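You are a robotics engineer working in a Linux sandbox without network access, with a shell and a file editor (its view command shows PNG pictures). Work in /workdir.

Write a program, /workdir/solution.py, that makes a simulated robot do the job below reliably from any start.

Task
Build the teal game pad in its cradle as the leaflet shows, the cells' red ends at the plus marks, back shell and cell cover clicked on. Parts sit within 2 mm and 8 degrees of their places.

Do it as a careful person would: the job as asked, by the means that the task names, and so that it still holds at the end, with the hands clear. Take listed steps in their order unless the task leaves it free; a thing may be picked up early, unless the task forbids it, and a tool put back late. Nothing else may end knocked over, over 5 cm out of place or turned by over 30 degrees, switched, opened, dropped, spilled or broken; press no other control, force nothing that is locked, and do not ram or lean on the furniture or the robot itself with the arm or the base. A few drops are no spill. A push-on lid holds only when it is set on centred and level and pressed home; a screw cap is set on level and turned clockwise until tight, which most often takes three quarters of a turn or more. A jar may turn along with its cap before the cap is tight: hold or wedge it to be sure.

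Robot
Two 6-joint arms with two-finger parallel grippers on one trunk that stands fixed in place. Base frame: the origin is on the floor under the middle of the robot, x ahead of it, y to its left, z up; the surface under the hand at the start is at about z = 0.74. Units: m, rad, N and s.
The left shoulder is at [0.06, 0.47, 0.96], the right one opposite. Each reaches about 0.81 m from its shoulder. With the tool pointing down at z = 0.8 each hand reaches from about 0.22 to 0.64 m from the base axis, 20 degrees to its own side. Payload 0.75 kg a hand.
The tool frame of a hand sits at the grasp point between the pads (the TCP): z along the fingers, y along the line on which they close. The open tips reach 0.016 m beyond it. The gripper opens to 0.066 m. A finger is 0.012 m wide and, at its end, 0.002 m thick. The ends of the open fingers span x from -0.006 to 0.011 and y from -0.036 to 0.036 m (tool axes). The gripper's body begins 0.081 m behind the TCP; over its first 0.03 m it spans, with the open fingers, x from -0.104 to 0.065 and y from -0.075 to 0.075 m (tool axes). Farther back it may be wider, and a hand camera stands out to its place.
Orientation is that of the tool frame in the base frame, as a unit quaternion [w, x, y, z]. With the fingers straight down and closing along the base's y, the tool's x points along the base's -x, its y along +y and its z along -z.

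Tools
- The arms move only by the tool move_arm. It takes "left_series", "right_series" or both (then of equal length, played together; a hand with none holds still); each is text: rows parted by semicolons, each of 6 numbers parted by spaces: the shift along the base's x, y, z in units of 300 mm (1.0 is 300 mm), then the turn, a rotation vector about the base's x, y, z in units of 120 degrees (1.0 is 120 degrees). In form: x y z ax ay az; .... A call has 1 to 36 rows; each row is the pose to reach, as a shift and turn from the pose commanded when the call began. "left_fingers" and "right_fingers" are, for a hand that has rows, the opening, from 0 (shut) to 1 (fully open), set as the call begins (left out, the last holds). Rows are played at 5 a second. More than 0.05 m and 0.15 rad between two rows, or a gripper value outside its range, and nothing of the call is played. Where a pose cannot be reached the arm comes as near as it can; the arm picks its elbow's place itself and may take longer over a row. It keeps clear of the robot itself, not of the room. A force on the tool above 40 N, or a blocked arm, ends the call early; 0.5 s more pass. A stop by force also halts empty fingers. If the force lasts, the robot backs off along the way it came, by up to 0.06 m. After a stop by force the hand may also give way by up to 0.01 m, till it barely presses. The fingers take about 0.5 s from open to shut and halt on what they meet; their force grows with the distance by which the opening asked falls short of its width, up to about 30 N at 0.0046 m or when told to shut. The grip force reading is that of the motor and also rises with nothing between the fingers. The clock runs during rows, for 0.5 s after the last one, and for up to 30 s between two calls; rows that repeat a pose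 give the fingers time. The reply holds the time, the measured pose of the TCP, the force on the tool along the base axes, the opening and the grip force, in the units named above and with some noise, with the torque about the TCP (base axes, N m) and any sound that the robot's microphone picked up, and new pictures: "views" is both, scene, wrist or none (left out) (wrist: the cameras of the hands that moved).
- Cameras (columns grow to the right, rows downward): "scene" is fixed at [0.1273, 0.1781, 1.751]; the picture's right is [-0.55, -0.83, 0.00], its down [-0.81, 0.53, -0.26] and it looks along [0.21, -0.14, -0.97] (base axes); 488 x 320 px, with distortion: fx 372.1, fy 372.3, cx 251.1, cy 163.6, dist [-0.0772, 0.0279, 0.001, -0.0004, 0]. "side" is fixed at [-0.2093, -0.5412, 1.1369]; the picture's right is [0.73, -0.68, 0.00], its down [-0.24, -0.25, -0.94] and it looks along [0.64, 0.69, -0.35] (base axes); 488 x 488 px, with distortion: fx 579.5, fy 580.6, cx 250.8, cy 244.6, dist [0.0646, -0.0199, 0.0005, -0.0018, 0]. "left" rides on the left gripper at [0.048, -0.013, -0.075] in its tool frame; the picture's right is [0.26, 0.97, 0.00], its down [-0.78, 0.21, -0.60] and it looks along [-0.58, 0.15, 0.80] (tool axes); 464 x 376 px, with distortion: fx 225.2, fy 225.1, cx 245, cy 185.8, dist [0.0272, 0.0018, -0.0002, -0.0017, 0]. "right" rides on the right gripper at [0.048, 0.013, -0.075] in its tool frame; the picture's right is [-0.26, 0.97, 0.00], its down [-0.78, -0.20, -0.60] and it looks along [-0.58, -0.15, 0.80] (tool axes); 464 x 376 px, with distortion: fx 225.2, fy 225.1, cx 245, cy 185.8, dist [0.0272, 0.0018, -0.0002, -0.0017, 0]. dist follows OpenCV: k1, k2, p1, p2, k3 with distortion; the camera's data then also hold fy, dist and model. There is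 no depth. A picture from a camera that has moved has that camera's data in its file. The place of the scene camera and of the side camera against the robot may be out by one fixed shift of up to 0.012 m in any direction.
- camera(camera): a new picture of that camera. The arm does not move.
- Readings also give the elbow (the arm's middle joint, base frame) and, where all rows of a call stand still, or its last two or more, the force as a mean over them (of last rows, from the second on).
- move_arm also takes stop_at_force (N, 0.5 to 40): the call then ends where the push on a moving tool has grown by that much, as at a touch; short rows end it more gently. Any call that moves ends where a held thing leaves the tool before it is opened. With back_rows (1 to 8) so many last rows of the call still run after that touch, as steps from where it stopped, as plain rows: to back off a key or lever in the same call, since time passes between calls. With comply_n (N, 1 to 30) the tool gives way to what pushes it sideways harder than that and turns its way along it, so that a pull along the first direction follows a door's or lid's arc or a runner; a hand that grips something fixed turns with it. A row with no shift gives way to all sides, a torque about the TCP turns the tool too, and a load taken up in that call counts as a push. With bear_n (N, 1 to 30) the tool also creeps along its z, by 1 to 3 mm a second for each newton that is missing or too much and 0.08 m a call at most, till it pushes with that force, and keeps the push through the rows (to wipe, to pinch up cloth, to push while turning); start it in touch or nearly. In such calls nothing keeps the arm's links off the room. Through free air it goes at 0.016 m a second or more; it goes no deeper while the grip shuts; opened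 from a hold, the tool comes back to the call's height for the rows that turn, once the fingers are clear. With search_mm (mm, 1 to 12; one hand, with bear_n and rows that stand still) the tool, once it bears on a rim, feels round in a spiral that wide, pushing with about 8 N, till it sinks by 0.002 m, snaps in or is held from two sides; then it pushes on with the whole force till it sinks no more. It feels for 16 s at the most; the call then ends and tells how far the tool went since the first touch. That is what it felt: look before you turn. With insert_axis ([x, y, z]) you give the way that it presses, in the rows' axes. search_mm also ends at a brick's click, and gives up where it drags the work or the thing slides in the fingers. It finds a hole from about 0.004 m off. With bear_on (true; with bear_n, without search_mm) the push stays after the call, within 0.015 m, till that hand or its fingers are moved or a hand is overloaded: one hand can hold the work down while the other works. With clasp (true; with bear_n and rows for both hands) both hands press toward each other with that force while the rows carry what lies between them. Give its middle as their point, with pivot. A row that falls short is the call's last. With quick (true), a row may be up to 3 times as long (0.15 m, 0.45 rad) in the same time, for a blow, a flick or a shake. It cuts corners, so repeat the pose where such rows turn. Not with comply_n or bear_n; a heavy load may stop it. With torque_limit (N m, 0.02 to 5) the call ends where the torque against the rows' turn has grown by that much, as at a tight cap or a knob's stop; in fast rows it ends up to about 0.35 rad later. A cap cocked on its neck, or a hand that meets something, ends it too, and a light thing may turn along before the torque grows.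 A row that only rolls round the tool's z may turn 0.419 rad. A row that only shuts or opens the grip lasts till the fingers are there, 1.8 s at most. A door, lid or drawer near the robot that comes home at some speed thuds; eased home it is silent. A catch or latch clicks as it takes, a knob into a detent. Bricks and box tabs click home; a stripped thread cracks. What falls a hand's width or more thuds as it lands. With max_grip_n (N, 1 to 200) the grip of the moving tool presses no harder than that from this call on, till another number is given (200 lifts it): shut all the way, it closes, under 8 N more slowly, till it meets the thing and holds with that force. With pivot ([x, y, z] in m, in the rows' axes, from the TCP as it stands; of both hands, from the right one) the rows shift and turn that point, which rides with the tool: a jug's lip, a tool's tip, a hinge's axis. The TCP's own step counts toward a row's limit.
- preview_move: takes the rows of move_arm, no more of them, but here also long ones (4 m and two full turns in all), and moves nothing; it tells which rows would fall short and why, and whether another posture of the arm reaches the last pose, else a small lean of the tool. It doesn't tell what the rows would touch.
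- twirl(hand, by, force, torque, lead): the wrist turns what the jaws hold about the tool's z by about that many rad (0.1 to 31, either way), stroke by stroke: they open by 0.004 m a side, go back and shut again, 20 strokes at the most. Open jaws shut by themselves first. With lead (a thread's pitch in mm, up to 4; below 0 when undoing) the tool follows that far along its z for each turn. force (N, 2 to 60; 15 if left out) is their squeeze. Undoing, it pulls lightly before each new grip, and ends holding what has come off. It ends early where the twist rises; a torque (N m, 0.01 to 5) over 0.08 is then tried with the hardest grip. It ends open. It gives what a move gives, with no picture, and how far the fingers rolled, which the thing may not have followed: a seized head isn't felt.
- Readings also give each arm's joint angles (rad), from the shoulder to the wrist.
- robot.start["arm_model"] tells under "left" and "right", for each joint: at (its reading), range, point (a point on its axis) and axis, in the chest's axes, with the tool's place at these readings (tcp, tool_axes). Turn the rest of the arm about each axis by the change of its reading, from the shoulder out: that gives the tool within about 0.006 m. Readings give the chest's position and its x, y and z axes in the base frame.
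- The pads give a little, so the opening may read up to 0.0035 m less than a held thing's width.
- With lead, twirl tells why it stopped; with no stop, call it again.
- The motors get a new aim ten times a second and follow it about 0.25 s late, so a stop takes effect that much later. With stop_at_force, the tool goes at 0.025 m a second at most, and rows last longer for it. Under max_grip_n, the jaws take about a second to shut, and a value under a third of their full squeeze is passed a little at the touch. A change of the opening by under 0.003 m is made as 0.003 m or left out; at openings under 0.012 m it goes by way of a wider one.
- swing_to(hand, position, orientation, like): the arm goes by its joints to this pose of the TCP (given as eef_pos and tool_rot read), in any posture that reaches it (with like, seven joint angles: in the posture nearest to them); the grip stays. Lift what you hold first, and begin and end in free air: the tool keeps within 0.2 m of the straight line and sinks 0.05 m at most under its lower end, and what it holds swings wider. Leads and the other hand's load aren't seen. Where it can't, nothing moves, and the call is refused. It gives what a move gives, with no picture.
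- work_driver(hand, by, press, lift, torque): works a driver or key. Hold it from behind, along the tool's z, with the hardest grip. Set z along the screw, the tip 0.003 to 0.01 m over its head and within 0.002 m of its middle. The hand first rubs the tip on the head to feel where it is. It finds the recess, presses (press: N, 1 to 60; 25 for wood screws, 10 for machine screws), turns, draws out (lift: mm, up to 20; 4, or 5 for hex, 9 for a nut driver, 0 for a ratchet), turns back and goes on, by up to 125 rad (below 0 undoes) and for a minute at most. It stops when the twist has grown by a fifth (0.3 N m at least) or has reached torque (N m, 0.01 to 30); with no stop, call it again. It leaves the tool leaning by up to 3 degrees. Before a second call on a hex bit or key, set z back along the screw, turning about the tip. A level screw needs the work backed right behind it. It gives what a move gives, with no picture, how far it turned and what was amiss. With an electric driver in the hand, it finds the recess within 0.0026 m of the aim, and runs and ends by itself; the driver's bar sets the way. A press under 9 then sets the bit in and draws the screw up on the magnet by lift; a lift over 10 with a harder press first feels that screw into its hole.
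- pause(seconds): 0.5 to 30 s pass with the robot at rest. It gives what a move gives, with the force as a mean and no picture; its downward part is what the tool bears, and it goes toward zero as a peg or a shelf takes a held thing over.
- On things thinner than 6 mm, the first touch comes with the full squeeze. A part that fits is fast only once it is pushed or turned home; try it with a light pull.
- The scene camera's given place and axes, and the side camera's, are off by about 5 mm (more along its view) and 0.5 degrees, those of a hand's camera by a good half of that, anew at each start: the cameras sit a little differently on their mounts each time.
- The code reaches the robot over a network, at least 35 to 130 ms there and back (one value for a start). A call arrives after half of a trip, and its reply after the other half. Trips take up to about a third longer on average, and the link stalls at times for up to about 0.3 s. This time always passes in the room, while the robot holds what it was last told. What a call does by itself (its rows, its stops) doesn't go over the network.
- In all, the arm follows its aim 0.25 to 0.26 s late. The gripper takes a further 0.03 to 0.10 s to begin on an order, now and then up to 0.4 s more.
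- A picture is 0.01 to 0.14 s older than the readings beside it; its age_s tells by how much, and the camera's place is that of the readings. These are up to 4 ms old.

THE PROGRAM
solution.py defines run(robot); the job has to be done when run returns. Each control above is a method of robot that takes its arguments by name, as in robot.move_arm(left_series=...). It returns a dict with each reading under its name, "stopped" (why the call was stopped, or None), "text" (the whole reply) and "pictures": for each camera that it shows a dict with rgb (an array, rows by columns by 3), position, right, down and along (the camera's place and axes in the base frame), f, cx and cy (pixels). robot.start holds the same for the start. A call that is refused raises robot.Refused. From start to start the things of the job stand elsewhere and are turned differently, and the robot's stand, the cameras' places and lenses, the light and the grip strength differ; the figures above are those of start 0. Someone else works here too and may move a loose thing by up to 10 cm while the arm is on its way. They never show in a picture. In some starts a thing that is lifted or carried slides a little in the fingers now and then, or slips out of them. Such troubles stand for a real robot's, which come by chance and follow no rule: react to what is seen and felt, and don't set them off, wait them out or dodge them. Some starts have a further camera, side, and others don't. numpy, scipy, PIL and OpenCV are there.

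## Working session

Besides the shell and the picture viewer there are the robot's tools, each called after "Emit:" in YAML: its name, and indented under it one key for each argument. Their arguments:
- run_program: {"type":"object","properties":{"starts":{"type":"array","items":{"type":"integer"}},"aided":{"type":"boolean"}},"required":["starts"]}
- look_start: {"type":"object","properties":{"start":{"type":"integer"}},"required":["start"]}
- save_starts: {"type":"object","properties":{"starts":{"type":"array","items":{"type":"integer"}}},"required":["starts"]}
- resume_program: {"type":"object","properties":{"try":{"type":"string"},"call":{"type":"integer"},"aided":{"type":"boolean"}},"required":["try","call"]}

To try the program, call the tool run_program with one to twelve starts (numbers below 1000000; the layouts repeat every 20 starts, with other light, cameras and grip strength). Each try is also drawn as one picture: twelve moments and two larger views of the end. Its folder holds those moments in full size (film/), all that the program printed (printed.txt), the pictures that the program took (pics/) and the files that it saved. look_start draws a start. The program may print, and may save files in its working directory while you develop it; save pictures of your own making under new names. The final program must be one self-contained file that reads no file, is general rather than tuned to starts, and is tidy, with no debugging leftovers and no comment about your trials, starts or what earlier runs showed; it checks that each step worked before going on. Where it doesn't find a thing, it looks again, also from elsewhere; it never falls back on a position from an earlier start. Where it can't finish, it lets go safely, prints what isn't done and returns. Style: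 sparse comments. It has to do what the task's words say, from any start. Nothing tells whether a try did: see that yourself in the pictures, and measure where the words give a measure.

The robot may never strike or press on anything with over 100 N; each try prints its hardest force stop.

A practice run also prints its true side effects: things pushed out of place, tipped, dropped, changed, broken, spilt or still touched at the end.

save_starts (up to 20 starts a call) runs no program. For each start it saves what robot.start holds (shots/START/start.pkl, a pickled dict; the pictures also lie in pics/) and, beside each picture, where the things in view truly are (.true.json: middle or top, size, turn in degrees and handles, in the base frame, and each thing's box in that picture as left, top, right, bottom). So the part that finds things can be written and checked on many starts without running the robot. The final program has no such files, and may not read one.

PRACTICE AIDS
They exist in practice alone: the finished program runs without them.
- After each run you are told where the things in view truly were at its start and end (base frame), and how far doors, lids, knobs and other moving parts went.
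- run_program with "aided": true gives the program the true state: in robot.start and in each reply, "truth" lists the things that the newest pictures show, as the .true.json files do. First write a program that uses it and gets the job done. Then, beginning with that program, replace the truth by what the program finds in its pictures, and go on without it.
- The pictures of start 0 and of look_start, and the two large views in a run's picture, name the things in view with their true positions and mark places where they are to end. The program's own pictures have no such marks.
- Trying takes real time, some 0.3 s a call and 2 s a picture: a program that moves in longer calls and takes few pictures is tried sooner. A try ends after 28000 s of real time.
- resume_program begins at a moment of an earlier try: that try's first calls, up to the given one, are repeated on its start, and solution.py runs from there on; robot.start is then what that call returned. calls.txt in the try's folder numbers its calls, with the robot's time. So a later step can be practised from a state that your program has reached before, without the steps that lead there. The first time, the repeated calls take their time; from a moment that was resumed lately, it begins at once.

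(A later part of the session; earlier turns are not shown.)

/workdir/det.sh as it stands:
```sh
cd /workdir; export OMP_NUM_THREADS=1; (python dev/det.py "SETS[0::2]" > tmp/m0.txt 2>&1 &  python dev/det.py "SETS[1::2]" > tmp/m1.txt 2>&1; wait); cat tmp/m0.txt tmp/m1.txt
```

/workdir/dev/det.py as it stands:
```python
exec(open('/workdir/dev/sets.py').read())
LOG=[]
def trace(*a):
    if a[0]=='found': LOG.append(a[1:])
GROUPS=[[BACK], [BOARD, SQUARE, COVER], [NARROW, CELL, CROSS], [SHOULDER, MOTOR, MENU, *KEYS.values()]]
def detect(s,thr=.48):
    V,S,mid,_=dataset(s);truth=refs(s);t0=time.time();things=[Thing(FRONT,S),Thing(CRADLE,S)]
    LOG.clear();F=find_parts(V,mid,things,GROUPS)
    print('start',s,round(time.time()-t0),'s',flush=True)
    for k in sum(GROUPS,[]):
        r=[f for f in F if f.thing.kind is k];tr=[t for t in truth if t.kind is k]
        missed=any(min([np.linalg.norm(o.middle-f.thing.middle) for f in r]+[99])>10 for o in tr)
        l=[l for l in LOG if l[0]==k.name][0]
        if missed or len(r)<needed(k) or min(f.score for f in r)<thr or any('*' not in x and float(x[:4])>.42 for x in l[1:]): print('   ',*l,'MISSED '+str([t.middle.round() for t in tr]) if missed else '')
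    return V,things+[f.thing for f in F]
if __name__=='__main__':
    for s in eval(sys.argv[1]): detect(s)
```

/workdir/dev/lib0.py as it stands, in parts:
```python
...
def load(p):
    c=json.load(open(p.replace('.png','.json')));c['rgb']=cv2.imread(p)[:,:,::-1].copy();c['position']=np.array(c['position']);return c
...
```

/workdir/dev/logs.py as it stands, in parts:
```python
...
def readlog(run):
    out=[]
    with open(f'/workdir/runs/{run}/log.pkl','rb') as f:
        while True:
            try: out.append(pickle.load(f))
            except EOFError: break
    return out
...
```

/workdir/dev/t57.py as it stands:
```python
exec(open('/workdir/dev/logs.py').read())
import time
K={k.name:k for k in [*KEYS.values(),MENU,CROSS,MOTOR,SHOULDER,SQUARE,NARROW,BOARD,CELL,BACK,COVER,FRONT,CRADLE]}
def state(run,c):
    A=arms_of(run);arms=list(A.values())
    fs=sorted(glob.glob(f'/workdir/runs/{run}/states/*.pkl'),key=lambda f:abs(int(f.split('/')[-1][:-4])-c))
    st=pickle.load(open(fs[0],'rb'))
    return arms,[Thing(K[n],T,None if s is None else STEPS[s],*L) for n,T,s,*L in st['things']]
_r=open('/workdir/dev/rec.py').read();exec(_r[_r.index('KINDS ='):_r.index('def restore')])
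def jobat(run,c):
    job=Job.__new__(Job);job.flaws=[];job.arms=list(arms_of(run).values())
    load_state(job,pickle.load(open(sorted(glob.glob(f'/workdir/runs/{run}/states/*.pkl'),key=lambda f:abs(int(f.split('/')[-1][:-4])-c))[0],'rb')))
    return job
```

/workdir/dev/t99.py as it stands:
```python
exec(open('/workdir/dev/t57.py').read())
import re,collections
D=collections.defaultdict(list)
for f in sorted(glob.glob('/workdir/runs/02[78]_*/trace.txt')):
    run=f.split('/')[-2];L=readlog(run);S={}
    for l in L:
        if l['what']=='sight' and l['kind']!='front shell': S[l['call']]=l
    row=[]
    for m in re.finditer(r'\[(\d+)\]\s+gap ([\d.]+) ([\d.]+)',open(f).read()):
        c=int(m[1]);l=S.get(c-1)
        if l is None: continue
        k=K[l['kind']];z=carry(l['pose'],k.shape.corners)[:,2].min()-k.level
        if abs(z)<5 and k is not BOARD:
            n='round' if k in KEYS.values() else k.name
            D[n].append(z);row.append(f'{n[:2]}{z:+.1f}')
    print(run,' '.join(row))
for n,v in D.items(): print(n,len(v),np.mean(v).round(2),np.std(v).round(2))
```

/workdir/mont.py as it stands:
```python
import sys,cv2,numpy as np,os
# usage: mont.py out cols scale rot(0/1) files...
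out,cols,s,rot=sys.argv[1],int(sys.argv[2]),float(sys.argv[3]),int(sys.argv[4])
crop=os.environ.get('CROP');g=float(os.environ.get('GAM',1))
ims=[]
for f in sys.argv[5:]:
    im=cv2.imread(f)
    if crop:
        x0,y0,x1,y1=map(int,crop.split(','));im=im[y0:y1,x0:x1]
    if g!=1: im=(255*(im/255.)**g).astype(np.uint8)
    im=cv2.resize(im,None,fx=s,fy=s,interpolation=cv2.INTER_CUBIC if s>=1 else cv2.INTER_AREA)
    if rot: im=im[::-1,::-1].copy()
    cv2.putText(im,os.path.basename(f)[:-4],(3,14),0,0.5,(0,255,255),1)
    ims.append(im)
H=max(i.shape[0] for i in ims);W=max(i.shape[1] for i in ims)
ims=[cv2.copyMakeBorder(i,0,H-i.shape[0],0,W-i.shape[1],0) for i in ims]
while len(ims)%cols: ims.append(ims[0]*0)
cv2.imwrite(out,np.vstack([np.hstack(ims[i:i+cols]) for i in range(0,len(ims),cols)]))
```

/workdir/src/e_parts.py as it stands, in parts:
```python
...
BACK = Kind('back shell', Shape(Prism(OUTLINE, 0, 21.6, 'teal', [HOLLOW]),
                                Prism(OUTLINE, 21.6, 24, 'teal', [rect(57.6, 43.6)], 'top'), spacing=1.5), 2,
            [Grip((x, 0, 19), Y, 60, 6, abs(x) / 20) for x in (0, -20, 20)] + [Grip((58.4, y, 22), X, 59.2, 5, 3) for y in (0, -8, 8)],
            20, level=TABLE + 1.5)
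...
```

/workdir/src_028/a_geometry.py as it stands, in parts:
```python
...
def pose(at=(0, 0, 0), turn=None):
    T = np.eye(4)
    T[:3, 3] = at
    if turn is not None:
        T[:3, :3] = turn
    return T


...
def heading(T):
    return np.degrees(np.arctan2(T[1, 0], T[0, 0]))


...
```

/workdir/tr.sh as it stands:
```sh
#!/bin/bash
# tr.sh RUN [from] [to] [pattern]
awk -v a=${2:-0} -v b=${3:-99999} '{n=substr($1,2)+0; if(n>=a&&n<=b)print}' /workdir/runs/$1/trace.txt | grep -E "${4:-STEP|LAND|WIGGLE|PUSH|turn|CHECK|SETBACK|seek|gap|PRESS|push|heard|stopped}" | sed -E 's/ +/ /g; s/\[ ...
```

```bash
cd /workdir && cp tmp/m0.txt tmp/m0_old.txt; cp tmp/m1.txt tmp/m1_old.txt; cat tmp/m0_old.txt tmp/m1_old.txt | cut -c1-160 | head -40; echo ======; timeout 560 bash det.sh | cut -c1-160 | head -40
```

```text
start 20 25 s
    cover 0.86*@[301 378 743] 0.44@[177  47 742] 0.38@[677  51 748] 
    cross key 0.44*@[ 311 -259  748] 
start 22 32 s
    board 0.67*@[594 269 750] 0.60@[592 269 753] 
    white key 0.34*@[ 329 -282  748] 0.26@[696 230 747] 
start 24 26 s
    menu key 0.68*@[343 -55 745] 0.67*@[ 417 -250  745] 0.59@[ 628 -153  746] 0.34@[ 641 -319  744] 
start 26 28 s
start 29 24 s
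start 013_start46 32 s
    menu key 0.75*@[ 228 -241  746] 0.61*@[ 230 -323  746] 0.44@[ 374 -143  748] 0.27@[561 379 744] 
start 014_start112 30 s
start 014_start201 32 s
    white key 0.74*@[ 604 -197  747] 0.43@[ 335 -105  749] 0.35@[288 -26 747] 
start 014_start218 34 s
    menu key 0.64*@[ 643 -284  749] 0.56@[ 481 -267  749] 0.53*@[ 520 -320  749] 0.37@[665 287 746] 
start 21 30 s
    menu key 0.69*@[ 333 -108  746] 0.56@[ 602 -200  746] 0.47*@[288 -29 749] 
start 23 28 s
    shoulder key 0.69*@[ 567 -212  747] 0.42*@[ 300 -305  747] 0.27@[627 297 750] 
start 25 28 s
    cover 0.48*@[362 221 744] 0.33@[ 742 -140  745] 
    menu key 0.62*@[ 552 -230  745] 0.39@[ 660 -298  748] 0.34*@[ 594 -320  747] 
start 28 25 s
    cross key 0.34*@[ 697 -258  748] 
    menu key 0.72*@[ 426 -242  746] 0.63*@[ 496 -183  746] 0.48@[ 350 -248  746] 0.33@[639 227 747] 
    white key 0.75*@[ 350 -249  747] 0.44@[ 426 -242  746] 
start 31 28 s
    cover 0.33*@[182  72 743] 0.33@[ 670 -171  745] 0.32@[ 176 -266  745] MISSED [array([ 669., -171.,  746.])]
    menu key 0.61@[ 501 -270  747] 0.59*@[ 262 -118  746] 0.58*@[ 498 -230  746] 
start 014_start41 32 s
    menu key 0.69*@[ 335 -107  748] 0.68*@[287 -28 747] 0.50@[ 603 -200  748] 
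start 014_start118 31 s
    menu key 0.66*@[ 642 -285  749] 0.53*@[ 519 -321  747] 0.49@[ 481 -267  749] 
start 014_start212 29 s
    shoulder key 0.67*@[ 541 -326  745] 0.45*@[420 -11 747] 
======
start 20 31 s
    cross key 0.48*@[ 311 -260  747] 
start 22 36 s
    board 0.67*@[594 269 750] 0.60@[592 269 753] 
    menu key 0.63*@[298 -43 745] 0.44*@[ 520 -289  747] 0.39@[ 328 -283  749] 
    white key 0.34*@[ 329 -282  748] 0.26@[696 230 747] 
start 24 32 s
    menu key 0.68*@[343 -55 745] 0.67*@[ 417 -250  745] 0.59@[ 628 -153  746] 
start 26 30 s
start 29 30 s
start 013_start46 38 s
    menu key 0.75*@[ 228 -241  746] 0.61*@[ 230 -323  746] 0.44@[ 374 -143  748] 
start 014_start112 36 s
start 014_start201 39 s
    white key 0.74*@[ 604 -197  747] 0.43@[ 335 -105  749] 0.36@[288 -26 747] 
start 014_start218 37 s
    menu key 0.70*@[ 643 -284  749] 0.56@[ 481 -267  749] 0.53*@[ 520 -320  749] 
start 21 37 s
    menu key 0.69*@[ 333 -108  746] 0.56@[ 602 -200  746] 0.47*@[288 -29 749] 
start 23 29 s
    shoulder key 0.69*@[ 567 -212  747] 0.43*@[ 303 -304  747] 0.38@[ 474 -524  748] 0.27@[627 297 750] 
start 25 35 s
    cover 0.48*@[362 221 744] 0.33@[ 742 -140  745] 
    menu key 0.62*@[ 552 -230  745] 0.39@[ 660 -298  748] 0.34*@[ 594 -320  747] 
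start 28 31 s
    cross key 0.30*@[ 698 -259  748] 
    menu key 0.72*@[ 426 -242  746] 0.63*@[ 496 -183  746] 0.48@[ 350 -248  746] 0.33@[639 227 747] 
    white key 0.75*@[ 350 -249  747] 0.44@[ 426 -242  746] 
start 31 32 s
    cover 0.33*@[ 670 -171  745] 0.27@[311 284 744] 
    menu key 0.61@[ 501 -270  747] 0.60*@[ 262 -118  746] 0.58*@[ 498 -230  746] 
start 014_start41 40 s
    menu key 0.70*@[ 335 -107  748] 0.68*@[287 -28 747] 0.50@[ 603 -200  748] 
start 014_start118 40 s
    menu key 0.67*@[ 642 -285  749] 0.53*@[ 519 -321  747] 0.49@[ 481 -267  749] 
start 014_start212 35 s
    shoulder key 0.65*@[ 541 -326  745] 0.47*@[420 -11 747] 
```

```bash
cd /workdir && rm -rf src_029 && cp -r src src_029
```

```text
(no output)
```

Emit:
run_program:
  starts: [68,69,71,72,94,75]

```text
start 68: the program ran to its end; ended at 1831 s after 652 calls; force stops 0; side effects: none; picture: runs/029_start68/film.png
truly, at the start (base frame, m): orange round key middle [0.396, -0.388, 0.747], turned 86.0 degrees; purple round key middle [0.486, -0.297, 0.747], turned 156.0 degrees; white round key middle [0.345, -0.244, 0.747], turned -99.0 degrees; pink round key middle [0.383, -0.192, 0.747], turned -147.0 degrees; cross key middle [0.692, -0.25, 0.749], turned -116.0 degrees; menu key middle [0.49, -0.177, 0.747], turned 172.0 degrees; menu key middle [0.42, -0.237, 0.747], turned -9.0 degrees; shoulder key middle [0.549, -0.195, 0.747], turned 45.0 degrees; rumble motor middle [0.289, -0.185, 0.752], turned 114.0 degrees; shoulder key middle [0.308, -0.092, 0.747], turned 21.0 degrees; rumble motor middle [0.431, -0.195, 0.752], turned 60.0 degrees; square contact pad middle [0.397, 0.226, 0.756], turned -91.0 degrees; square contact pad middle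 [0.395, 0.16, 0.756], turned -91.0 degrees; narrow contact pad middle [0.394, 0.108, 0.756], turned -1.0 degrees; circuit board middle [0.295, 0.076, 0.754], turned 118.0 degrees; pad cell middle [0.334, 0.012, 0.747], turned 93.0 degrees
truly, at the end (base frame, m): orange round key middle [0.439, -0.011, 0.756], turned -112.0 degrees; purple round key middle [0.424, -0.026, 0.756], turned 48.0 degrees; white round key middle [0.41, -0.011, 0.756], turned 65.0 degrees; pink round key middle [0.425, 0.003, 0.756], turned 106.0 degrees; cross key middle [0.424, -0.097, 0.758], turned 180.0 degrees; menu key middle [0.414, -0.042, 0.757], turned 90.0 degrees; menu key middle [0.414, -0.066, 0.757], turned -90.0 degrees; shoulder key middle [0.456, -0.1, 0.764], turned -90.0 degrees; rumble motor middle [0.424, -0.129, 0.767], turned -6.0 degrees; shoulder key middle [0.456, -0.008, 0.764], turned -90.0 degrees; rumble motor middle [0.424, 0.021, 0.767], turned 14.0 degrees; square contact pad middle [0.424, -0.098, 0.766], turned 91.0 degrees; square contact pad middle [0.425, -0.011, 0.766], turned -90.0 degrees; narrow contact pad middle [0.414, -0.054, 0.766], turned -89.0 degrees; circuit board middle [0.424, -0.055, 0.774], turned -89.0 degrees; pad cell middle [0.43, -0.055, 0.779], turned -90.0 degrees
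cross key: the grip on the cross key failed
The game pad is built.
real 2055 cpu 209 sim 1829.3 MB 678

start 69: the program ran to its end; ended at 1582 s after 566 calls; force stops 0; side effects: none; picture: runs/029_start69/film.png
truly, at the start (base frame, m): orange round key middle [0.316, -0.061, 0.747], turned 118.0 degrees; purple round key middle [0.366, -0.042, 0.747], turned -118.0 degrees; white round key middle [0.345, 0.053, 0.747], turned 72.0 degrees; pink round key middle [0.367, -0.119, 0.747], turned 22.0 degrees; cross key middle [0.468, -0.087, 0.749], turned -17.0 degrees; menu key middle [0.415, -0.098, 0.747], turned 2.0 degrees; menu key middle [0.553, -0.113, 0.747], turned 151.0 degrees; shoulder key middle [0.342, 0.16, 0.747], turned 4.0 degrees; rumble motor middle [0.592, 0.17, 0.752], turned 70.0 degrees; shoulder key middle [0.326, -0.184, 0.747], turned 72.0 degrees; rumble motor middle [0.27, 0.079, 0.752], turned -19.0 degrees; square contact pad middle [0.43, 0.354, 0.756], turned -97.0 degrees; square contact pad middle [0.422, 0.288, 0.756], turned -97.0 degrees; narrow contact pad middle [0.416, 0.237, 0.756], turned -7.0 degrees; circuit board middle [0.377, 0.326, 0.75], turned 84.0 degrees; pad cell middle [0.273, 0.151, 0.747], turned 28.0 degrees
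truly, at the end (base frame, m): orange round key middle [0.439, 0.137, 0.756], turned -45.0 degrees; purple round key middle [0.424, 0.123, 0.756], turned -13.0 degrees; white round key middle [0.41, 0.138, 0.756], turned 73.0 degrees; pink round key middle [0.425, 0.152, 0.756], turned 112.0 degrees; cross key middle [0.425, 0.051, 0.758], turned -180.0 degrees; menu key middle [0.415, 0.107, 0.757], turned -90.0 degrees; menu key middle [0.415, 0.082, 0.757], turned 90.0 degrees; shoulder key middle [0.456, 0.141, 0.764], turned -90.0 degrees; rumble motor middle [0.424, 0.02, 0.767], turned -19.0 degrees; shoulder key middle [0.456, 0.048, 0.764], turned -90.0 degrees; rumble motor middle [0.424, 0.169, 0.767], turned -49.0 degrees; square contact pad middle [0.425, 0.052, 0.766], turned -180.0 degrees; square contact pad middle [0.424, 0.138, 0.766], turned 180.0 degrees; narrow contact pad middle [0.414, 0.094, 0.766], turned -90.0 degrees; circuit board middle [0.424, 0.095, 0.774], turned -90.0 degrees; pad cell middle [0.412, 0.095, 0.779], turned -91.0 degrees
The game pad is built.
real 1956 cpu 201 sim 1580.4 MB 754

start 71: the program ran to its end; ended at 1845 s after 639 calls; force stops 0; side effects: none; picture: runs/029_start71/film.png
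truly, at the start (base frame, m): orange round key middle [0.298, 0.084, 0.747], turned 109.0 degrees; purple round key middle [0.39, -0.244, 0.747], turned -75.0 degrees; white round key middle [0.5, -0.261, 0.747], turned -164.0 degrees; cross key middle [0.391, -0.178, 0.749], turned -85.0 degrees; menu key middle [0.498, -0.222, 0.747], turned -1.0 degrees; menu key middle [0.26, -0.114, 0.747], turned -149.0 degrees; shoulder key middle [0.306, -0.33, 0.747], turned 50.0 degrees; rumble motor middle [0.564, 0.199, 0.752], turned 170.0 degrees; shoulder key middle [0.46, -0.13, 0.747], turned 119.0 degrees; rumble motor middle [0.299, -0.178, 0.752], turned 132.0 degrees; square contact pad middle [0.42, 0.324, 0.756], turned -91.0 degrees; square contact pad middle [0.419, 0.258, 0.756], turned -91.0 degrees; narrow contact pad middle [0.418, 0.206, 0.756], turned -1.0 degrees; circuit board middle [0.306, 0.264, 0.757], turned 28.0 degrees; pad cell middle [0.306, 0.158, 0.747], turned 164.0 degrees; pad cell middle [0.334, -0.028, 0.747], turned 13.0 degrees
truly, at the end (base frame, m): orange round key middle [0.44, 0.089, 0.756], turned 93.0 degrees; purple round key middle [0.425, 0.074, 0.756], turned -33.0 degrees; white round key middle [0.41, 0.089, 0.756], turned -58.0 degrees; cross key middle [0.425, 0.003, 0.758], turned -180.0 degrees; menu key middle [0.415, 0.057, 0.757], turned -90.0 degrees; menu key middle [0.415, 0.034, 0.757], turned 90.0 degrees; shoulder key middle [0.457, 0.0, 0.764], turned -90.0 degrees; rumble motor middle [0.425, 0.12, 0.767], turned 110.0 degrees; shoulder key middle [0.457, 0.091, 0.764], turned -90.0 degrees; rumble motor middle [0.425, -0.029, 0.768], turned -80.0 degrees; square contact pad middle [0.425, 0.002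, 0.766], turned -1.0 degrees; square contact pad middle [0.425, 0.089, 0.766], turned 90.0 degrees; narrow contact pad middle [0.415, 0.046, 0.766], turned 90.0 degrees; circuit board middle [0.425, 0.046, 0.774], turned -90.0 degrees; pad cell middle [0.43, 0.046, 0.779], turned -90.0 degrees; pad cell middle [0.413, 0.046, 0.779], turned -89.0 degrees
menu key: the menu key is not where it was
The game pad is built.
real 2055 cpu 257 sim 1843.5 MB 677

start 72: the program ran to its end; ended at 1858 s after 654 calls; force stops 0; side effects: none; picture: runs/029_start72/film.png
truly, at the start (base frame, m): orange round key middle [0.552, -0.122, 0.747], turned 112.0 degrees; purple round key middle [0.486, -0.323, 0.747], turned -114.0 degrees; white round key middle [0.383, -0.101, 0.747], turned 108.0 degrees; pink round key middle [0.546, -0.158, 0.747], turned 25.0 degrees; cross key middle [0.67, -0.314, 0.749], turned 80.0 degrees; menu key middle [0.338, -0.076, 0.747], turned -150.0 degrees; menu key middle [0.425, -0.128, 0.747], turned 118.0 degrees; shoulder key middle [0.418, -0.012, 0.747], turned 100.0 degrees; rumble motor middle [0.366, 0.058, 0.752], turned -141.0 degrees; shoulder key middle [0.536, -0.329, 0.747], turned -120.0 degrees; rumble motor middle [0.338, -0.15, 0.752], turned -26.0 degrees; square contact pad middle [0.472, 0.272, 0.756], turned -87.0 degrees; square contact pad middle [0.476, 0.206, 0.756], turned -87.0 degrees; narrow contact pad middle [0.478, 0.154, 0.756], turned 3.0 degrees; circuit board middle [0.302, 0.209, 0.746], turned 103.0 degrees; pad cell middle [0.311, 0.06, 0.747], turned -152.0 degrees
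truly, at the end (base frame, m): orange round key middle [0.49, 0.037, 0.756], turned -169.0 degrees; purple round key middle [0.476, 0.023, 0.756], turned 36.0 degrees; white round key middle [0.461, 0.037, 0.756], turned -166.0 degrees; pink round key middle [0.475, 0.052, 0.756], turned -155.0 degrees; cross key middle [0.476, -0.049, 0.758], turned -180.0 degrees; menu key middle [0.465, 0.006, 0.757], turned -90.0 degrees; menu key middle [0.465, -0.018, 0.757], turned 90.0 degrees; shoulder key middle [0.507, -0.052, 0.764], turned -90.0 degrees; rumble motor middle [0.475, 0.069, 0.767], turned 115.0 degrees; shoulder key middle [0.507, 0.04, 0.764], turned -90.0 degrees; rumble motor middle [0.476, -0.08, 0.767], turned 96.0 degrees; square contact pad middle [0.476, 0.037, 0.766], turned 89.0 degrees; square contact pad middle [0.476, -0.049, 0.766], turned -90.0 degrees; narrow contact pad middle [0.465, -0.006, 0.766], turned -90.0 degrees; circuit board middle [0.475, -0.006, 0.774], turned -90.0 degrees; pad cell middle [0.463, -0.006, 0.778], turned -90.0 degrees
menu key: the menu key is not where it was
back shell: the right arm stopped: stopped in row 5 (right hand): the held thing left the tool; the commanded pose is now the measured one
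The game pad is built.
real 1991 cpu 230 sim 1856.2 MB 647

start 94: the program ran to its end; ended at 2461 s after 790 calls; force stops 0; side effects: none; picture: runs/029_start94/film.png
truly, at the start (base frame, m): orange round key middle [0.492, -0.125, 0.747], turned -23.0 degrees; purple round key middle [0.339, -0.126, 0.747], turned 25.0 degrees; white round key middle [0.424, -0.211, 0.747], turned -45.0 degrees; pink round key middle [0.408, -0.295, 0.747], turned -7.0 degrees; cross key middle [0.604, -0.277, 0.749], turned -133.0 degrees; menu key middle [0.347, 0.085, 0.747], turned 119.0 degrees; menu key middle [0.536, -0.121, 0.747], turned -68.0 degrees; shoulder key middle [0.606, -0.121, 0.747], turned -6.0 degrees; rumble motor middle [0.406, 0.015, 0.752], turned 179.0 degrees; shoulder key middle [0.465, -0.215, 0.747], turned 58.0 degrees; rumble motor middle [0.664, -0.126, 0.752], turned 65.0 degrees; square contact pad middle [0.559, 0.323, 0.756], turned -94.0 degrees; square contact pad middle [0.554, 0.257, 0.756], turned -94.0 degrees; narrow contact pad middle [0.551, 0.205, 0.756], turned -4.0 degrees; circuit board middle [0.645, 0.252, 0.758], turned 47.0 degrees; pad cell middle [0.423, 0.086, 0.747], turned 40.0 degrees
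truly, at the end (base frame, m): orange round key middle [0.54, 0.088, 0.756], turned -132.0 degrees; purple round key middle [0.526, 0.073, 0.756], turned -22.0 degrees; white round key middle [0.511, 0.088, 0.756], turned 100.0 degrees; pink round key middle [0.526, 0.102, 0.756], turned 71.0 degrees; cross key middle [0.526, 0.001, 0.758], turned -180.0 degrees; menu key middle [0.516, 0.056, 0.757], turned -90.0 degrees; menu key middle [0.516, 0.032, 0.757], turned -91.0 degrees; shoulder key middle [0.557, -0.001, 0.764], turned -90.0 degrees; rumble motor middle [0.525, 0.119, 0.767], turned 104.0 degrees; shoulder key middle [0.557, 0.091, 0.764], turned -90.0 degrees; rumble motor middle [0.525, -0.03, 0.767], turned 94.0 degrees; square contact pad middle [0.525, 0.001, 0.766], turned -90.0 degrees; square contact pad middle [0.526, 0.088, 0.766], turned -91.0 degrees; narrow contact pad middle [0.516, 0.044, 0.766], turned -90.0 degrees; circuit board middle [0.526, 0.045, 0.774], turned -90.0 degrees; pad cell middle [0.513, 0.045, 0.778], turned -91.0 degrees
cross key: the cross key slid in the fingers
square pad: the shoulder key does not sit right
square pad: the square pad does not sit right
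back shell: the back shell cannot be reached
back shell: the back shell cannot be reached
back shell: the back shell cannot be reached
back shell: the back shell cannot be reached
back shell: the back shell cannot be reached
Not done: back shell, cover
real 2577 cpu 245 sim 2460.0 MB 674

start 75: the program ran to its end; ended at 1734 s after 626 calls; force stops 0; side effects: none; picture: runs/029_start75/film.png
truly, at the start (base frame, m): orange round key middle [0.491, -0.075, 0.747], turned 30.0 degrees; purple round key middle [0.307, 0.199, 0.747], turned 38.0 degrees; white round key middle [0.256, -0.016, 0.747], turned -74.0 degrees; pink round key middle [0.228, -0.06, 0.747], turned 119.0 degrees; cross key middle [0.352, -0.112, 0.749], turned -113.0 degrees; menu key middle [0.316, -0.009, 0.747], turned -159.0 degrees; menu key middle [0.468, -0.033, 0.747], turned 104.0 degrees; shoulder key middle [0.356, -0.04, 0.747], turned -106.0 degrees; rumble motor middle [0.283, -0.283, 0.752], turned 139.0 degrees; shoulder key middle [0.449, -0.147, 0.747], turned 110.0 degrees; rumble motor middle [0.328, 0.056, 0.752], turned -94.0 degrees; square contact pad middle [0.413, 0.367, 0.756], turned -90.0 degrees; square contact pad middle [0.413, 0.301, 0.756], turned -90.0 degrees; narrow contact pad middle [0.413, 0.249, 0.756], turned 0.0 degrees; circuit board middle [0.576, 0.326, 0.746], turned -92.0 degrees; pad cell middle [0.302, 0.131, 0.747], turned 83.0 degrees
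truly, at the end (base frame, m): orange round key middle [0.439, 0.138, 0.756], turned 124.0 degrees; purple round key middle [0.424, 0.124, 0.756], turned -13.0 degrees; white round key middle [0.41, 0.138, 0.756], turned -83.0 degrees; pink round key middle [0.424, 0.152, 0.756], turned 32.0 degrees; cross key middle [0.425, 0.052, 0.758], turned 180.0 degrees; menu key middle [0.415, 0.107, 0.757], turned 90.0 degrees; menu key middle [0.415, 0.083, 0.757], turned -91.0 degrees; shoulder key middle [0.456, 0.141, 0.764], turned -90.0 degrees; rumble motor middle [0.425, 0.02, 0.767], turned -6.0 degrees; shoulder key middle [0.456, 0.049, 0.764], turned -90.0 degrees; rumble motor middle [0.424, 0.169, 0.768], turned -17.0 degrees; square contact pad middle [0.425, 0.053, 0.766], turned -1.0 degrees; square contact pad middle [0.424, 0.138, 0.766], turned -90.0 degrees; narrow contact pad middle [0.415, 0.095, 0.766], turned -91.0 degrees; circuit board middle [0.424, 0.095, 0.774], turned -90.0 degrees; pad cell middle [0.43, 0.095, 0.779], turned -90.0 degrees
cross key: the grip on the cross key failed
cross key: the grip on the cross key failed
back shell: the left arm stopped: stopped in row 7 (left hand): the held thing left the tool; the commanded pose is now the measured one
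The game pad is built.
real 2349 cpu 206 sim 1732.1 MB 739
```

```bash
cd /workdir; for r in 029_start68 029_start75 029_start94 029_start69 029_start71 029_start72; do echo == $r; n=$(grep -m1 "STEP cross" runs/$r/trace.txt | sed -E 's/\[([0-9]+)\].*/\1/'); m=$(grep -m1 "CHECK cross" runs/$r/trace.txt | sed -E 's/\[([0-9]+)\].*/\1/'); W=150 ./tr.sh $r $n $((m-1)) "STEP|gap|SETB|LOWER|WIGG|turn"; done; sed -i 's/02\[78\]/029/' dev/t99.py; python dev/t99.py | tail -10
```

```text
== 029_start68
[159] STEP cross key right 11.56 seat lean 29.6 30.24 [696.66 -257.61 747.9] width 25.6 False at [-0.28 -0.48 12.03]
[186] STEP cross key right 11.65 seat lean 30.17 29.84 [697.55 -256.15 748.14] width 25.6 False at [-0.48 -0.28 12.03]
[193] turn 6.01 1.1
[193] STEP cross key right 11.52 seat lean 24.08 24.24 [697.7 -256.28 747.69] width 25.6 True at [-0.23 -0.39 11.98]
[198] gap 29.0 25.6 32.7 miss [0.87 -0.29 -0.88 0. 0.23 -0.04]
[201] SETBACK the grip on the cross key failed
[207] turn -4.4 0.95
[207] STEP cross key right 11.58 seat lean 30.12 30.24 [698.14 -254.26 747.87] width 25.6 True at [0.28 0.48 12.03]
[212] gap 24.4 25.6 32.7 miss [-1.36 -0.38 0.96 -0.04 -0.31 0.2]
[219] LOWER cross key [0.16 0.04 4.19 -0.1 -0.07 -0.19] [0.35 -0.21 1.7]
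[220] LOWER cross key [0.08 -0.1 -0.96 -0.04 -0.01 -0.18] [-0.64 -0.07 2.]
== 029_start75
[191] turn -2.17 1.6
[191] STEP cross key left 3.26 seat lean 18.06 18.32 [358.75 -106.34 747.05] width 25.6 True at [-0.16 -0.59 11.14]
[197] gap 32.2 25.6 33.0 miss [0.3 -0.54 -0.39 0.08 0.11 -0.29]
[200] SETBACK the grip on the cross key failed
[207] turn -4.33 1.59
[207] STEP cross key left 4.01 seat lean 17.59 18.07 [359.4 -107.88 747.29] width 25.6 True at [-0.52 -0.3 11.14]
[213] gap 32.2 25.6 33.2 miss [-0.72 0.32 0.44 0.29 0.04 0.08]
[216] SETBACK the grip on the cross key failed
[223] turn 3.98 1.63
[223] STEP cross key left 3.33 seat lean 18.47 18.32 [359.9 -107.66 748.88] width 25.6 True at [0.16 0.59 11.14]
[229] gap 24.4 25.6 33.3 miss [-0.9 -0.19 0.18 -0.06 -0.27 -0.05]
[236] LOWER cross key [-0.46 0.28 2.28 0.77 0.14 0.6] [2.1 0.39 2.2]
[237] LOWER cross key [-0.68 -0.08 -0.46 0.45 0.21 0.46] [1.07 -0.16 2.5]
== 029_start94
[243] turn -0.25 1.5
[243] STEP cross key right 5.71 seat lean 29.73 30.19 [604.52 -283.51 747.7] width 25.6 True at [0.14 0.54 12.03]
[249] gap 23.2 25.6 33.2 miss [1.06 -1.41 -0.49 0.45 0.09 -0.21]
[252] SETBACK the cross key slid in the fingers
[262] turn 3.2 1.48
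[262] STEP cross key right 5.64 seat lean 29.96 30.19 [376.89 -165.98 748.44] width 25.6 True at [0.14 0.54 12.03]
[271] gap 24.5 25.6 33.0 miss [-0.76 0.41 0.83 -0.15 0.1 -0.34]
[278] LOWER cross key [-0.11 0.29 1.99 0.01 -0.28 -0.05] [1.84 0.71 1.7]
[279] LOWER cross key [-0.37 -0.01 -0.32 -0.22 0.06 -0.08] [-8.27 0.9 1.3]
== 029_start69
[220] turn 3.41 1.63
[220] STEP cross key right 3.55 relay lean 5.78 6.0 [472.24 -83.38 748.3] width 25.6 True at [-0.28 -0.08 10.22]
[226] gap 24.3 25.6 33.1 miss [-0.36 -0.3 0.36 -0.03 0.34 -0.13]
[236] turn -0.13 1.58
[236] STEP cross key left 0.44 seat lean 5.9 5.86 [273.33 -74.77 748.43] width 25.6 True at [-0.08 -0.28 10.22]
[242] gap 24.5 25.6 33.2 miss [-0.76 -0.08 0.58 -0.06 -0.21 -0.15]
[248] LOWER cross key [0.56 0.04 4.39 -0.14 -0.3 -0.45] [-2.08 0.51 2.2]
[249] LOWER cross key [0.15 -0.06 -0.25 0.19 -0.16 -0.02] [-7.55 0.68 2.6]
== 029_start71
[249] turn 5.11 1.45
[249] STEP cross key right 1.46 seat lean 6.2 5.92 [391.22 -182.2 747.45] width 25.6 True at [-0.29 0. 10.22]
[258] gap 24.5 25.6 33.3 miss [-1.15 0.02 -0.09 0.06 -0.28 0.11]
[264] LOWER cross key [-0.83 0.02 -1.27 -0.06 0.29 0.3] [5.06 -0.6 0.9]
== 029_start72
[225] turn -2.21 1.58
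[225] STEP cross key right 5.52 seat lean 17.9 17.95 [675.68 -307.5 748.42] width 25.6 True at [-0.61 0. 11.14]
[235] gap 24.4 25.6 31.6 miss [0.6 -0.16 1.12 -0.31 -0.17 -0.22]
[242] LOWER cross key [-0.41 -0.26 3.97 0.43 0.01 -0.21] [-8.9 0.66 0.8]
[243] LOWER cross key [-0.2 0.39 -1.25 -0.01 0.09 -0.3] [-8.83 0.87 0.9]
round 35 0.28 0.44
menu key 17 -0.17 0.4
cross key 11 -0.91 0.5
motor 12 -0.73 0.47
shoulder key 19 -0.82 0.74
square pad 12 -0.02 0.61
narrow pad 6 -0.11 0.47
cell 12 -0.85 0.41
back shell 8 1.49 0.5
cover 5 -0.43 0.94
```

```bash
cd /workdir && for r in 029_start72 029_start75; do echo == $r; n=$(grep -m1 "STEP back" runs/$r/trace.txt | sed -E 's/\[([0-9]+)\].*/\1/'); W=150 ./tr.sh $r $n 9999 "STEP|gap|SETB|LOWER|CHECK|heard|seek|PRESS" | grep -v "board\|motor" | head -16; done; echo == 94; W=170 ./tr.sh 029_start94 400 9999 "STEP|SETB|PRESS|seek|CHECK (sh|sq)"
```

```text
== 029_start72
[561] STEP back shell right 17.5 relay lean 35.97 36.0 [634.51 -14.93 755.17] width 59.2 True at [58.4 -5.94 19.17]
[567] gap 58.3 59.2 18.4 miss [1.11 -1.41 0.8 0.17 -0.04 -0.27]
[568] SETBACK the right arm stopped: stopped in row 5 (right hand): the held thing left the tool; the commanded pose is now the measured one
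[580] seek back shell 60 0.82@[632. -15. 755.] up1.00
[580] STEP back shell right 18.46 relay lean 36.85 36.0 [631.66 -14.66 755.24] width 59.2 True at [58.4 -5.94 19.17]
[589] gap 58.3 59.2 18.6 miss [0.99 -0.61 1.25 0.04 0.21 -0.03]
[596] STEP back shell right 2.67 seat lean 24.0 23.92 [403.53 -219.56 752.] width 60.0 True at [-2.44 0. 13.52]
[605] gap 59.4 60.0 18.3 miss [0.66 0.75 0.67 -0.25 0.11 -0.08]
[612] LOWER back shell [0.42 0.18 1.6 -0.07 -0.2 -0.46] [-7.86 1.3 6.5]
[617] CHECK back shell 0.7 [0.19 0.57 0.67 -0.73 0.11 -0.22] [0.82, 0.71, 0.7]
[621] PRESS back shell right 20.0 1.68
[623] {'heard': 'snap'}
[625] STEP cover left 3.2 seat lean 18.1 17.93 [390.17 176.22 745.47] width 49 True at [-0.65 0. 5.]
[631] gap 48.2 49 18.7 miss [0.48 -0.43 -0.3 -0.08 0.03 -0.14]
[637] LOWER cover [0.13 0.45 1.48 -0.21 -0.06 0.13] [5.3 1.31 11.1]
[642] CHECK cover 0.78 [-0.77 -0.46 2.07 -0.27 -0.31 0.32] [0.93, 0.87, 0.93]
== 029_start75
[539] STEP back shell left 1.85 seat lean 18.07 18.59 [548.26 105.14 754.53] width 60.0 True at [-1.85 0. 13.29]
[544] gap 59.4 60.0 17.4 miss [-1.19 1.68 1.09 -0.19 -0.12 -0.16]
[546] SETBACK the left arm stopped: stopped in row 7 (left hand): the held thing left the tool; the commanded pose is now the measured one
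[555] seek back shell 60 0.84@[553. 100. 755.] up1.00
[555] STEP back shell left 1.93 seat lean 18.48 18.59 [552.53 100.38 755.3] width 60.0 True at [1.85 0. 13.29]
[564] gap 59.4 60.0 19.4 miss [-0.39 0.02 0.7 -0.22 -0.04 -0.11]
[571] LOWER back shell [2.35 -2.02 10.31 -1.12 -0.49 0.14] [-7.49 0.31 15.6]
[572] LOWER back shell [4.4 0.42 10.65 -1.6 -0.31 -0.27] [-5.73 -1.75 3.9]
[573] LOWER back shell [0.56 -0.14 8.45 -1.51 0.42 0.07] [2.33 0.06 6.3]
[574] LOWER back shell [0.79 -1.24 8.97 -1.36 -0.04 -0.03] [-4.17 0.23 5.7]
[581] LOWER back shell [0.36 -1.37 6.34 -1.52 0.06 0.04] [-4.32 -0.76 10.1]
[582] LOWER back shell [0.6 -1.53 6.11 -1.07 0.21 -0.25] [-9.26 -0.18 8.8]
[583] LOWER back shell [0.38 -1.4 6.21 -0.75 0.29 -0.23] [-4.67 0.58 8.4]
[584] LOWER back shell [0.27 -1.63 5.24 -1.02 0.11 -0.16] [-4.45 0.51 8.7]
[589] CHECK back shell 0.74 [0.03 0.41 2.8 0.07 -0.32 -0.04] [0.86, 0.72, 0.64]
[593] PRESS back shell left 0.0 0.0
== 94
[403] CHECK shoulder key 0.62 [0.15 0.13 -0.52 -5.46 0.45 -0.09] [0.63, 0.69, 0.83]
[403] STEP shoulder key right 16.16 seat lean 30.78 31.89 [608.66 -127.65 745.75] width 31.7 True at [0. 6.2 9.79]
[436] CHECK shoulder key 0.53 [0.85 0.57 0.86 -3.77 1.49 -0.89] [0.63, 0.66, 0.38]
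[447] CHECK shoulder key 0.73 [-0.03 0.93 -1.39 -2.3 0.01 -0.24] [0.79, 0.76, 0.77, 0.89, 0.85]
[447] CHECK shoulder key 0.62 [1.34 0.86 2.94 -2.26 24.98 -1.46] [0.6, 0.64, 0.62, 0.69, 0.77]
[451] CHECK shoulder key 0.54 [-0.63 0.45 3.39 -2.06 2.72 -0.69] [0.6, 0.78, 0.37]
[454] CHECK shoulder key 0.63 [-0.21 0.72 3.59 -2.57 18.36 -1.68] [0.65, 0.76, 0.65, 0.68, 0.61]
[454] SETBACK the shoulder key does not sit right
[454] STEP shoulder key right 31.12 relay lean 48.25 30.0 [563.08 -6.03 767.7] width 6.9 True at [-0.13 3.1 12.17]
[471] STEP shoulder key right 14.77 seat lean 30.0 31.54 [372.19 -161.2 747.1] width 31.7 True at [0. 6.2 9.79]
[504] CHECK shoulder key 0.64 [-0.41 0.31 -0.54 -3.6 -1.15 -0.8] [0.73, 0.61, 0.8]
[515] CHECK shoulder key 0.72 [-0.32 0.86 -1.28 -2.17 0.12 -0.11] [0.8, 0.72, 0.78, 0.89, 0.82]
[515] CHECK shoulder key 0.7 [-0.16 0.16 0.48 0.04 0.42 0.13] [0.84, 0.75, 0.79, 0.8, 0.81]
[515] STEP square pad left 10.22 seat lean 12.44 12.17 [561.77 251.26 755.33] width 42 True at [0.05 0. 1.97]
[542] CHECK square pad 0.85 [0.3 -0.26 0.94 0.38 -0.09 -0.09] [0.94, 0.89, 0.82]
[542] STEP square pad left 33.82 seat lean 29.93 29.96 [565.8 317.03 756.5] width 42 True at [-0.12 0. 1.99]
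[563] CHECK square pad 0.75 [0.66 -0.2 4.87 0.22 -1.47 0.46] [0.95, 0.91, 0.8]
[567] CHECK square pad 0.83 [0.65 -0.19 3.86 0.3 -1.71 0.41] [0.95, 0.91, 0.8, 0.84, 0.86]
[567] SETBACK the square pad does not sit right
[567] STEP square pad right 32.89 seat lean 28.21 29.93 [529.97 -4.76 773.03] width 42 True at [-0.12 0. 1.99]
[609] CHECK square pad 0.84 [-0.19 0.2 0.6 -0.09 -0. -0.32] [0.94, 0.91, 0.77]
[609] STEP narrow pad left 3.5 seat lean 24.2 23.97 [557.91 199.74 756.46] width 15.1 True at [-1.22 0. -0.54]
[643] CHECK square pad 0.79 [-0.32 0.07 0.49 0.04 -0.32 -0.25] [0.89, 0.76, 0.84, 0.82, 0.86]
[643] CHECK square pad 0.81 [0.26 -0.07 0.81 0.21 0.14 -0.71] [0.83, 0.87, 0.82, 0.85, 0.87]
[643] CHECK shoulder key 0.62 [0.23 0.06 -1.39 -5.5 0.34 0.05] [0.62, 0.76, 0.77]
[643] CHECK shoulder key 0.64 [-0.16 0.08 0.52 -0.86 0.87 -0.06] [0.78, 0.79, 0.8, 0.68]
[643] STEP board left 8.05 relay lean 15.51 12.0 [652.91 245.56 758.] width 56.2 True at [0. 8.17 5.09]
[665] STEP board left 3.64 seat lean 24.0 24.05 [451.76 264.77 746.42] width 56.2 True at [0. -2.11 6.44]
[684] STEP cell left 3.82 seat lean 12.31 19.27 [356.22 -13.04 745.97] width 14.15 True at [-2.05 0. 0.44]
[706] PRESS cell left 18.8 2.0
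[710] STEP cell left 12.27 seat lean 0.31 30.1 [427.9 81.63 746.19] width 14.15 True at [1.2 0. 0.]
[743] PRESS cell left 15.57 1.68
[759] STEP back shell left 17.92 relay lean 35.39 36.0 [632.3 -0.73 757.79] width 59.2 False at [58.4 7.71 21.6]
[765] seek back shell 60 0.84@[644. -8. 755.] up1.00
[765] STEP back shell left inf seat lean 0.43 0.06 [643.63 -8.39 755.47] width 60.0 True at [0. 0. 13.]
[765] SETBACK the back shell cannot be reached
[771] seek back shell 60 0.82@[644. -9. 755.] up1.00
[771] STEP back shell left inf seat lean 0.5 0.06 [643.65 -8.66 755.23] width 60.0 True at [0. 0. 13.]
[771] SETBACK the back shell cannot be reached
[777] seek back shell 60 0.80@[644. -9. 755.] up1.00
[777] STEP back shell left inf seat lean 0.57 0.06 [643.63 -8.75 755.13] width 60.0 True at [0. 0. 13.]
[777] SETBACK the back shell cannot be reached
[782] seek back shell 60 0.83@[644. -9. 755.] up1.00
[782] STEP back shell left inf seat lean 0.48 0.06 [643.67 -8.72 755.42] width 60.0 True at [0. 0. 13.]
[782] SETBACK the back shell cannot be reached
[788] seek back shell 60 0.76@[644. -9. 754.] up1.00
[788] STEP back shell left inf seat lean 2.72 0.06 [644.32 -8.83 753.98] width 60.0 True at [0. 0. 13.]
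[788] SETBACK the back shell cannot be reached
```

```bash
cd /workdir && cat > dev/t100.py <<'E'
exec(open('/workdir/dev/t57.py').read())
seen={}
for d in sorted(glob.glob('/workdir/runs/02[2-9]_*')):
    run=d.split('/')[-1];n=int(run.split('start')[1].split('_')[0])%20
    fs=sorted(glob.glob(d+'/states/*.pkl'),key=lambda f:int(f.split('/')[-1][:-4]))
    if not fs: continue
    st=pickle.load(open(fs[0],'rb'))
    for name,T,s,loc,sure in [t for t in st['things'] if len(t)==5]:
        if name=='back shell' and sure: seen[n]=(run,T[:3,3].round(),round(heading(T)),st['things'][0][1][:3,3].round())
for n in sorted(seen): print(n,*seen[n])
E
python dev/t100.py; sed -n 1,40p src/d_fingers.py
```

```text
1 028_start81 [592. -10. 743.] 89 [477.  -8. 756.]
2 027_start62 [593.  10. 743.] 85 [475.  46. 755.]
3 027_start63 [610. -84. 743.] 109 [481. -48. 756.]
4 027_start64 [578.  -1. 743.] 92 [476. -10. 755.]
5 028_start85 [ 570. -105.  742.] 91 [475.  -7. 755.]
6 028_start66 [495. -34. 743.] 100 [377.  -2. 755.]
7 028_start67 [598.  -7. 743.] 85 [470.   1. 756.]
8 029_start68 [558. -64. 742.] 84 [432. -59. 756.]
9 029_start69 [576.  54. 743.] 95 [428.  98. 755.]
10 027_start70 [651.  61. 744.] 95 [523.  47. 756.]
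11 029_start71 [546. -14. 743.] 101 [430.  41. 756.]
12 029_start72 [635. -15. 743.] 98 [477.  -1. 756.]
13 028_start93 [643.  59. 743.] 86 [525.  42. 755.]
14 028_start74 [644.  22. 744.] 75 [531.  39. 756.]
15 029_start75 [548. 105. 743.] 79 [428. 103. 755.]
16 026_start536 [560.  18. 743.] 84 [476.  45. 755.]
17 024_start57 [543.  41. 744.] 93 [435.  87. 755.]
18 024_start58 [596. -13. 744.] 91 [479.  -1. 755.]
19 026_start519 [602. -56. 743.] 73 [472. -52. 756.]


# ---------------------------------------------------------------- fingers

TIP = np.array([3.9, 0.0, 16.5])


def finger_section(z):
    """The corners of the +y finger's cross section at this z of the tool, with the fingers shut."""
    back = TIP[2] - z
    return np.array([(x, y, z) for x in (8.8 + 0.199 * back, -1 - 0.365 * back) for y in (0.102 * back - 0.12, 1.92 + 0.442 * back)])


FINGER_PIECES = [np.vstack([finger_section(16.5), finger_section(-40)]),
                 np.array([(x, y, z) for x, z in ((20, -39), (25.5, -45), (25, -53), (19.5, -60), (19.5, -76), (-30, -68),
                                                  (-21.6, -40)) for y in (1.7 - 0.102 * z, 27.5 - 0.15 * (z + 39))])]


def finger_skin():
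    rows = []
    for z in (16.5, 15, 13, 11, 8, 5, 1, -4, -10, -18, -28, -40):
        near_in, near_out, far_in, far_out = finger_section(z)
        rows += [np.linspace(near_in, far_in, 5), np.linspace(near_out, far_out, 5)]
    return np.vstack(rows)


def box_skin(low, high):
    return np.array(list(itertools.product(*(np.linspace(a, b, int((b - a) / 25) + 2) for a, b in zip(low, high)))))


FINGER_SKIN = finger_skin()
BODY = np.vstack([box_skin((-35, -75, -111), (35, 75, -81)), box_skin((-104, -30, -130), (-60, 30, -85)),
                  box_skin((35, -35, -111), (68, 35, -78)), box_skin((-35, -40, -200), (35, 40, -200))[::2]])


def on_fingers(points, gap):
    """Points of the +y finger, on both fingers at this opening."""
    return np.stack([(points + Y * gap / 2) * (1, side, 1) for side in (1, -1)])
```

```bash
cd /workdir && cat > dev/t101.py <<'E'
exec(open('/workdir/dev/t57.py').read())
def trace(*a): pass
for run,c in (('029_start94',0),('029_start94',765),('028_start74',0)):
    job=jobat(run,c)
    for t in job.things:
        if t.kind is BACK: print(run,c,t.pose[:3,3].round(1),heading(t.pose),t.sure)
    print({k.name:v for k,v in job.last_seen.items()})
L=readlog('029_start94')
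for l in L:
    if l['what']=='survey': print([(n,T[:3,3].round()) for n,T in l['things'] if 'back' in n])
E
python dev/t101.py; python dev/show.py 029_start94 "[760,761,762,763,764,765]" "s=1,cols=3,full=True,plain=True"
```

```text
029_start94 0 [632.2  -0.6 745.8] 75.16026723830315 False
{}
{'back shell': array([643.63,  -8.39, 755.47])}
028_start74 0 [644.1  21.9 743.7] 74.6767271982093 True
{}
[('back shell', array([632.,  -1., 746.]))]
```

```bash
cd /workdir && ls runs/029_start94/pics | head -5; ls runs/029_start94/film runs/028_start74/film | head -40; cat dev/mont.py 2>/dev/null | head -20; ls dev | tr '\n' ' ' | cut -c1-600
```

```text
000_left.json
000_left.png
000_right.json
000_right.png
000_scene.json
runs/028_start74/film:
00_0s.png
01_25s.png
02_73s.png
03_105s.png
04_136s.png
05_206s.png
06_294s.png
07_374s.png
08_473s.png
09_585s.png
10_820s.png
11_951s.png

runs/029_start94/film:
00_0s.png
01_62s.png
02_121s.png
03_234s.png
04_370s.png
05_568s.png
06_865s.png
07_1083s.png
08_1338s.png
09_1657s.png
10_2066s.png
11_2461s.png
cal9.py col.py colplot.py crop.py crops.py data.py det.py e1.py e2.py e3.py e4.py e5.py ed.py eng.py fingerfit.py held.py kin.py lib0.py logs.py mkref.py models.py ortho.py plot.py rank.py rec.py sets.py shellfit.py show.py sp.py sum.py sv.py t1.py t10.py t100.py t101.py t11.py t12.py t13.py t14.py t15.py t16.py t17.py t18.py t19.py t2.py t20.py t21.py t22.py t23.py t24.py t25.py t26.py t27.py t28.py t29.py t3.py t30.py t31.py t32.py t33.py t34.py t35.py t36.py t37.py t38.py t39.py t4.py t40.py t41.py t42.py t43.py t44.py t45.py t46.py t47.py t48.py t49.py t5.py t50.py t51.py t52.py t53.py t54
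```

```bash
cd /workdir && python - <<'E'
import cv2,numpy as np
fs=['runs/029_start94/film/00_0s.png','runs/029_start94/film/05_568s.png','runs/029_start94/film/11_2461s.png']
ims=[cv2.imread(f) for f in fs];print([i.shape for i in ims])
a=cv2.imread('tmp/a.png');print(a.shape)
top=np.hstack([cv2.resize(i,(464,int(464*i.shape[0]/i.shape[1]))) for i in ims])
cv2.imwrite('tmp/b.png',np.vstack([top,a[:376,:1392]]))
E
```

```text
[(400, 640, 3), (400, 640, 3), (400, 640, 3)]
(376, 1392, 3)
```

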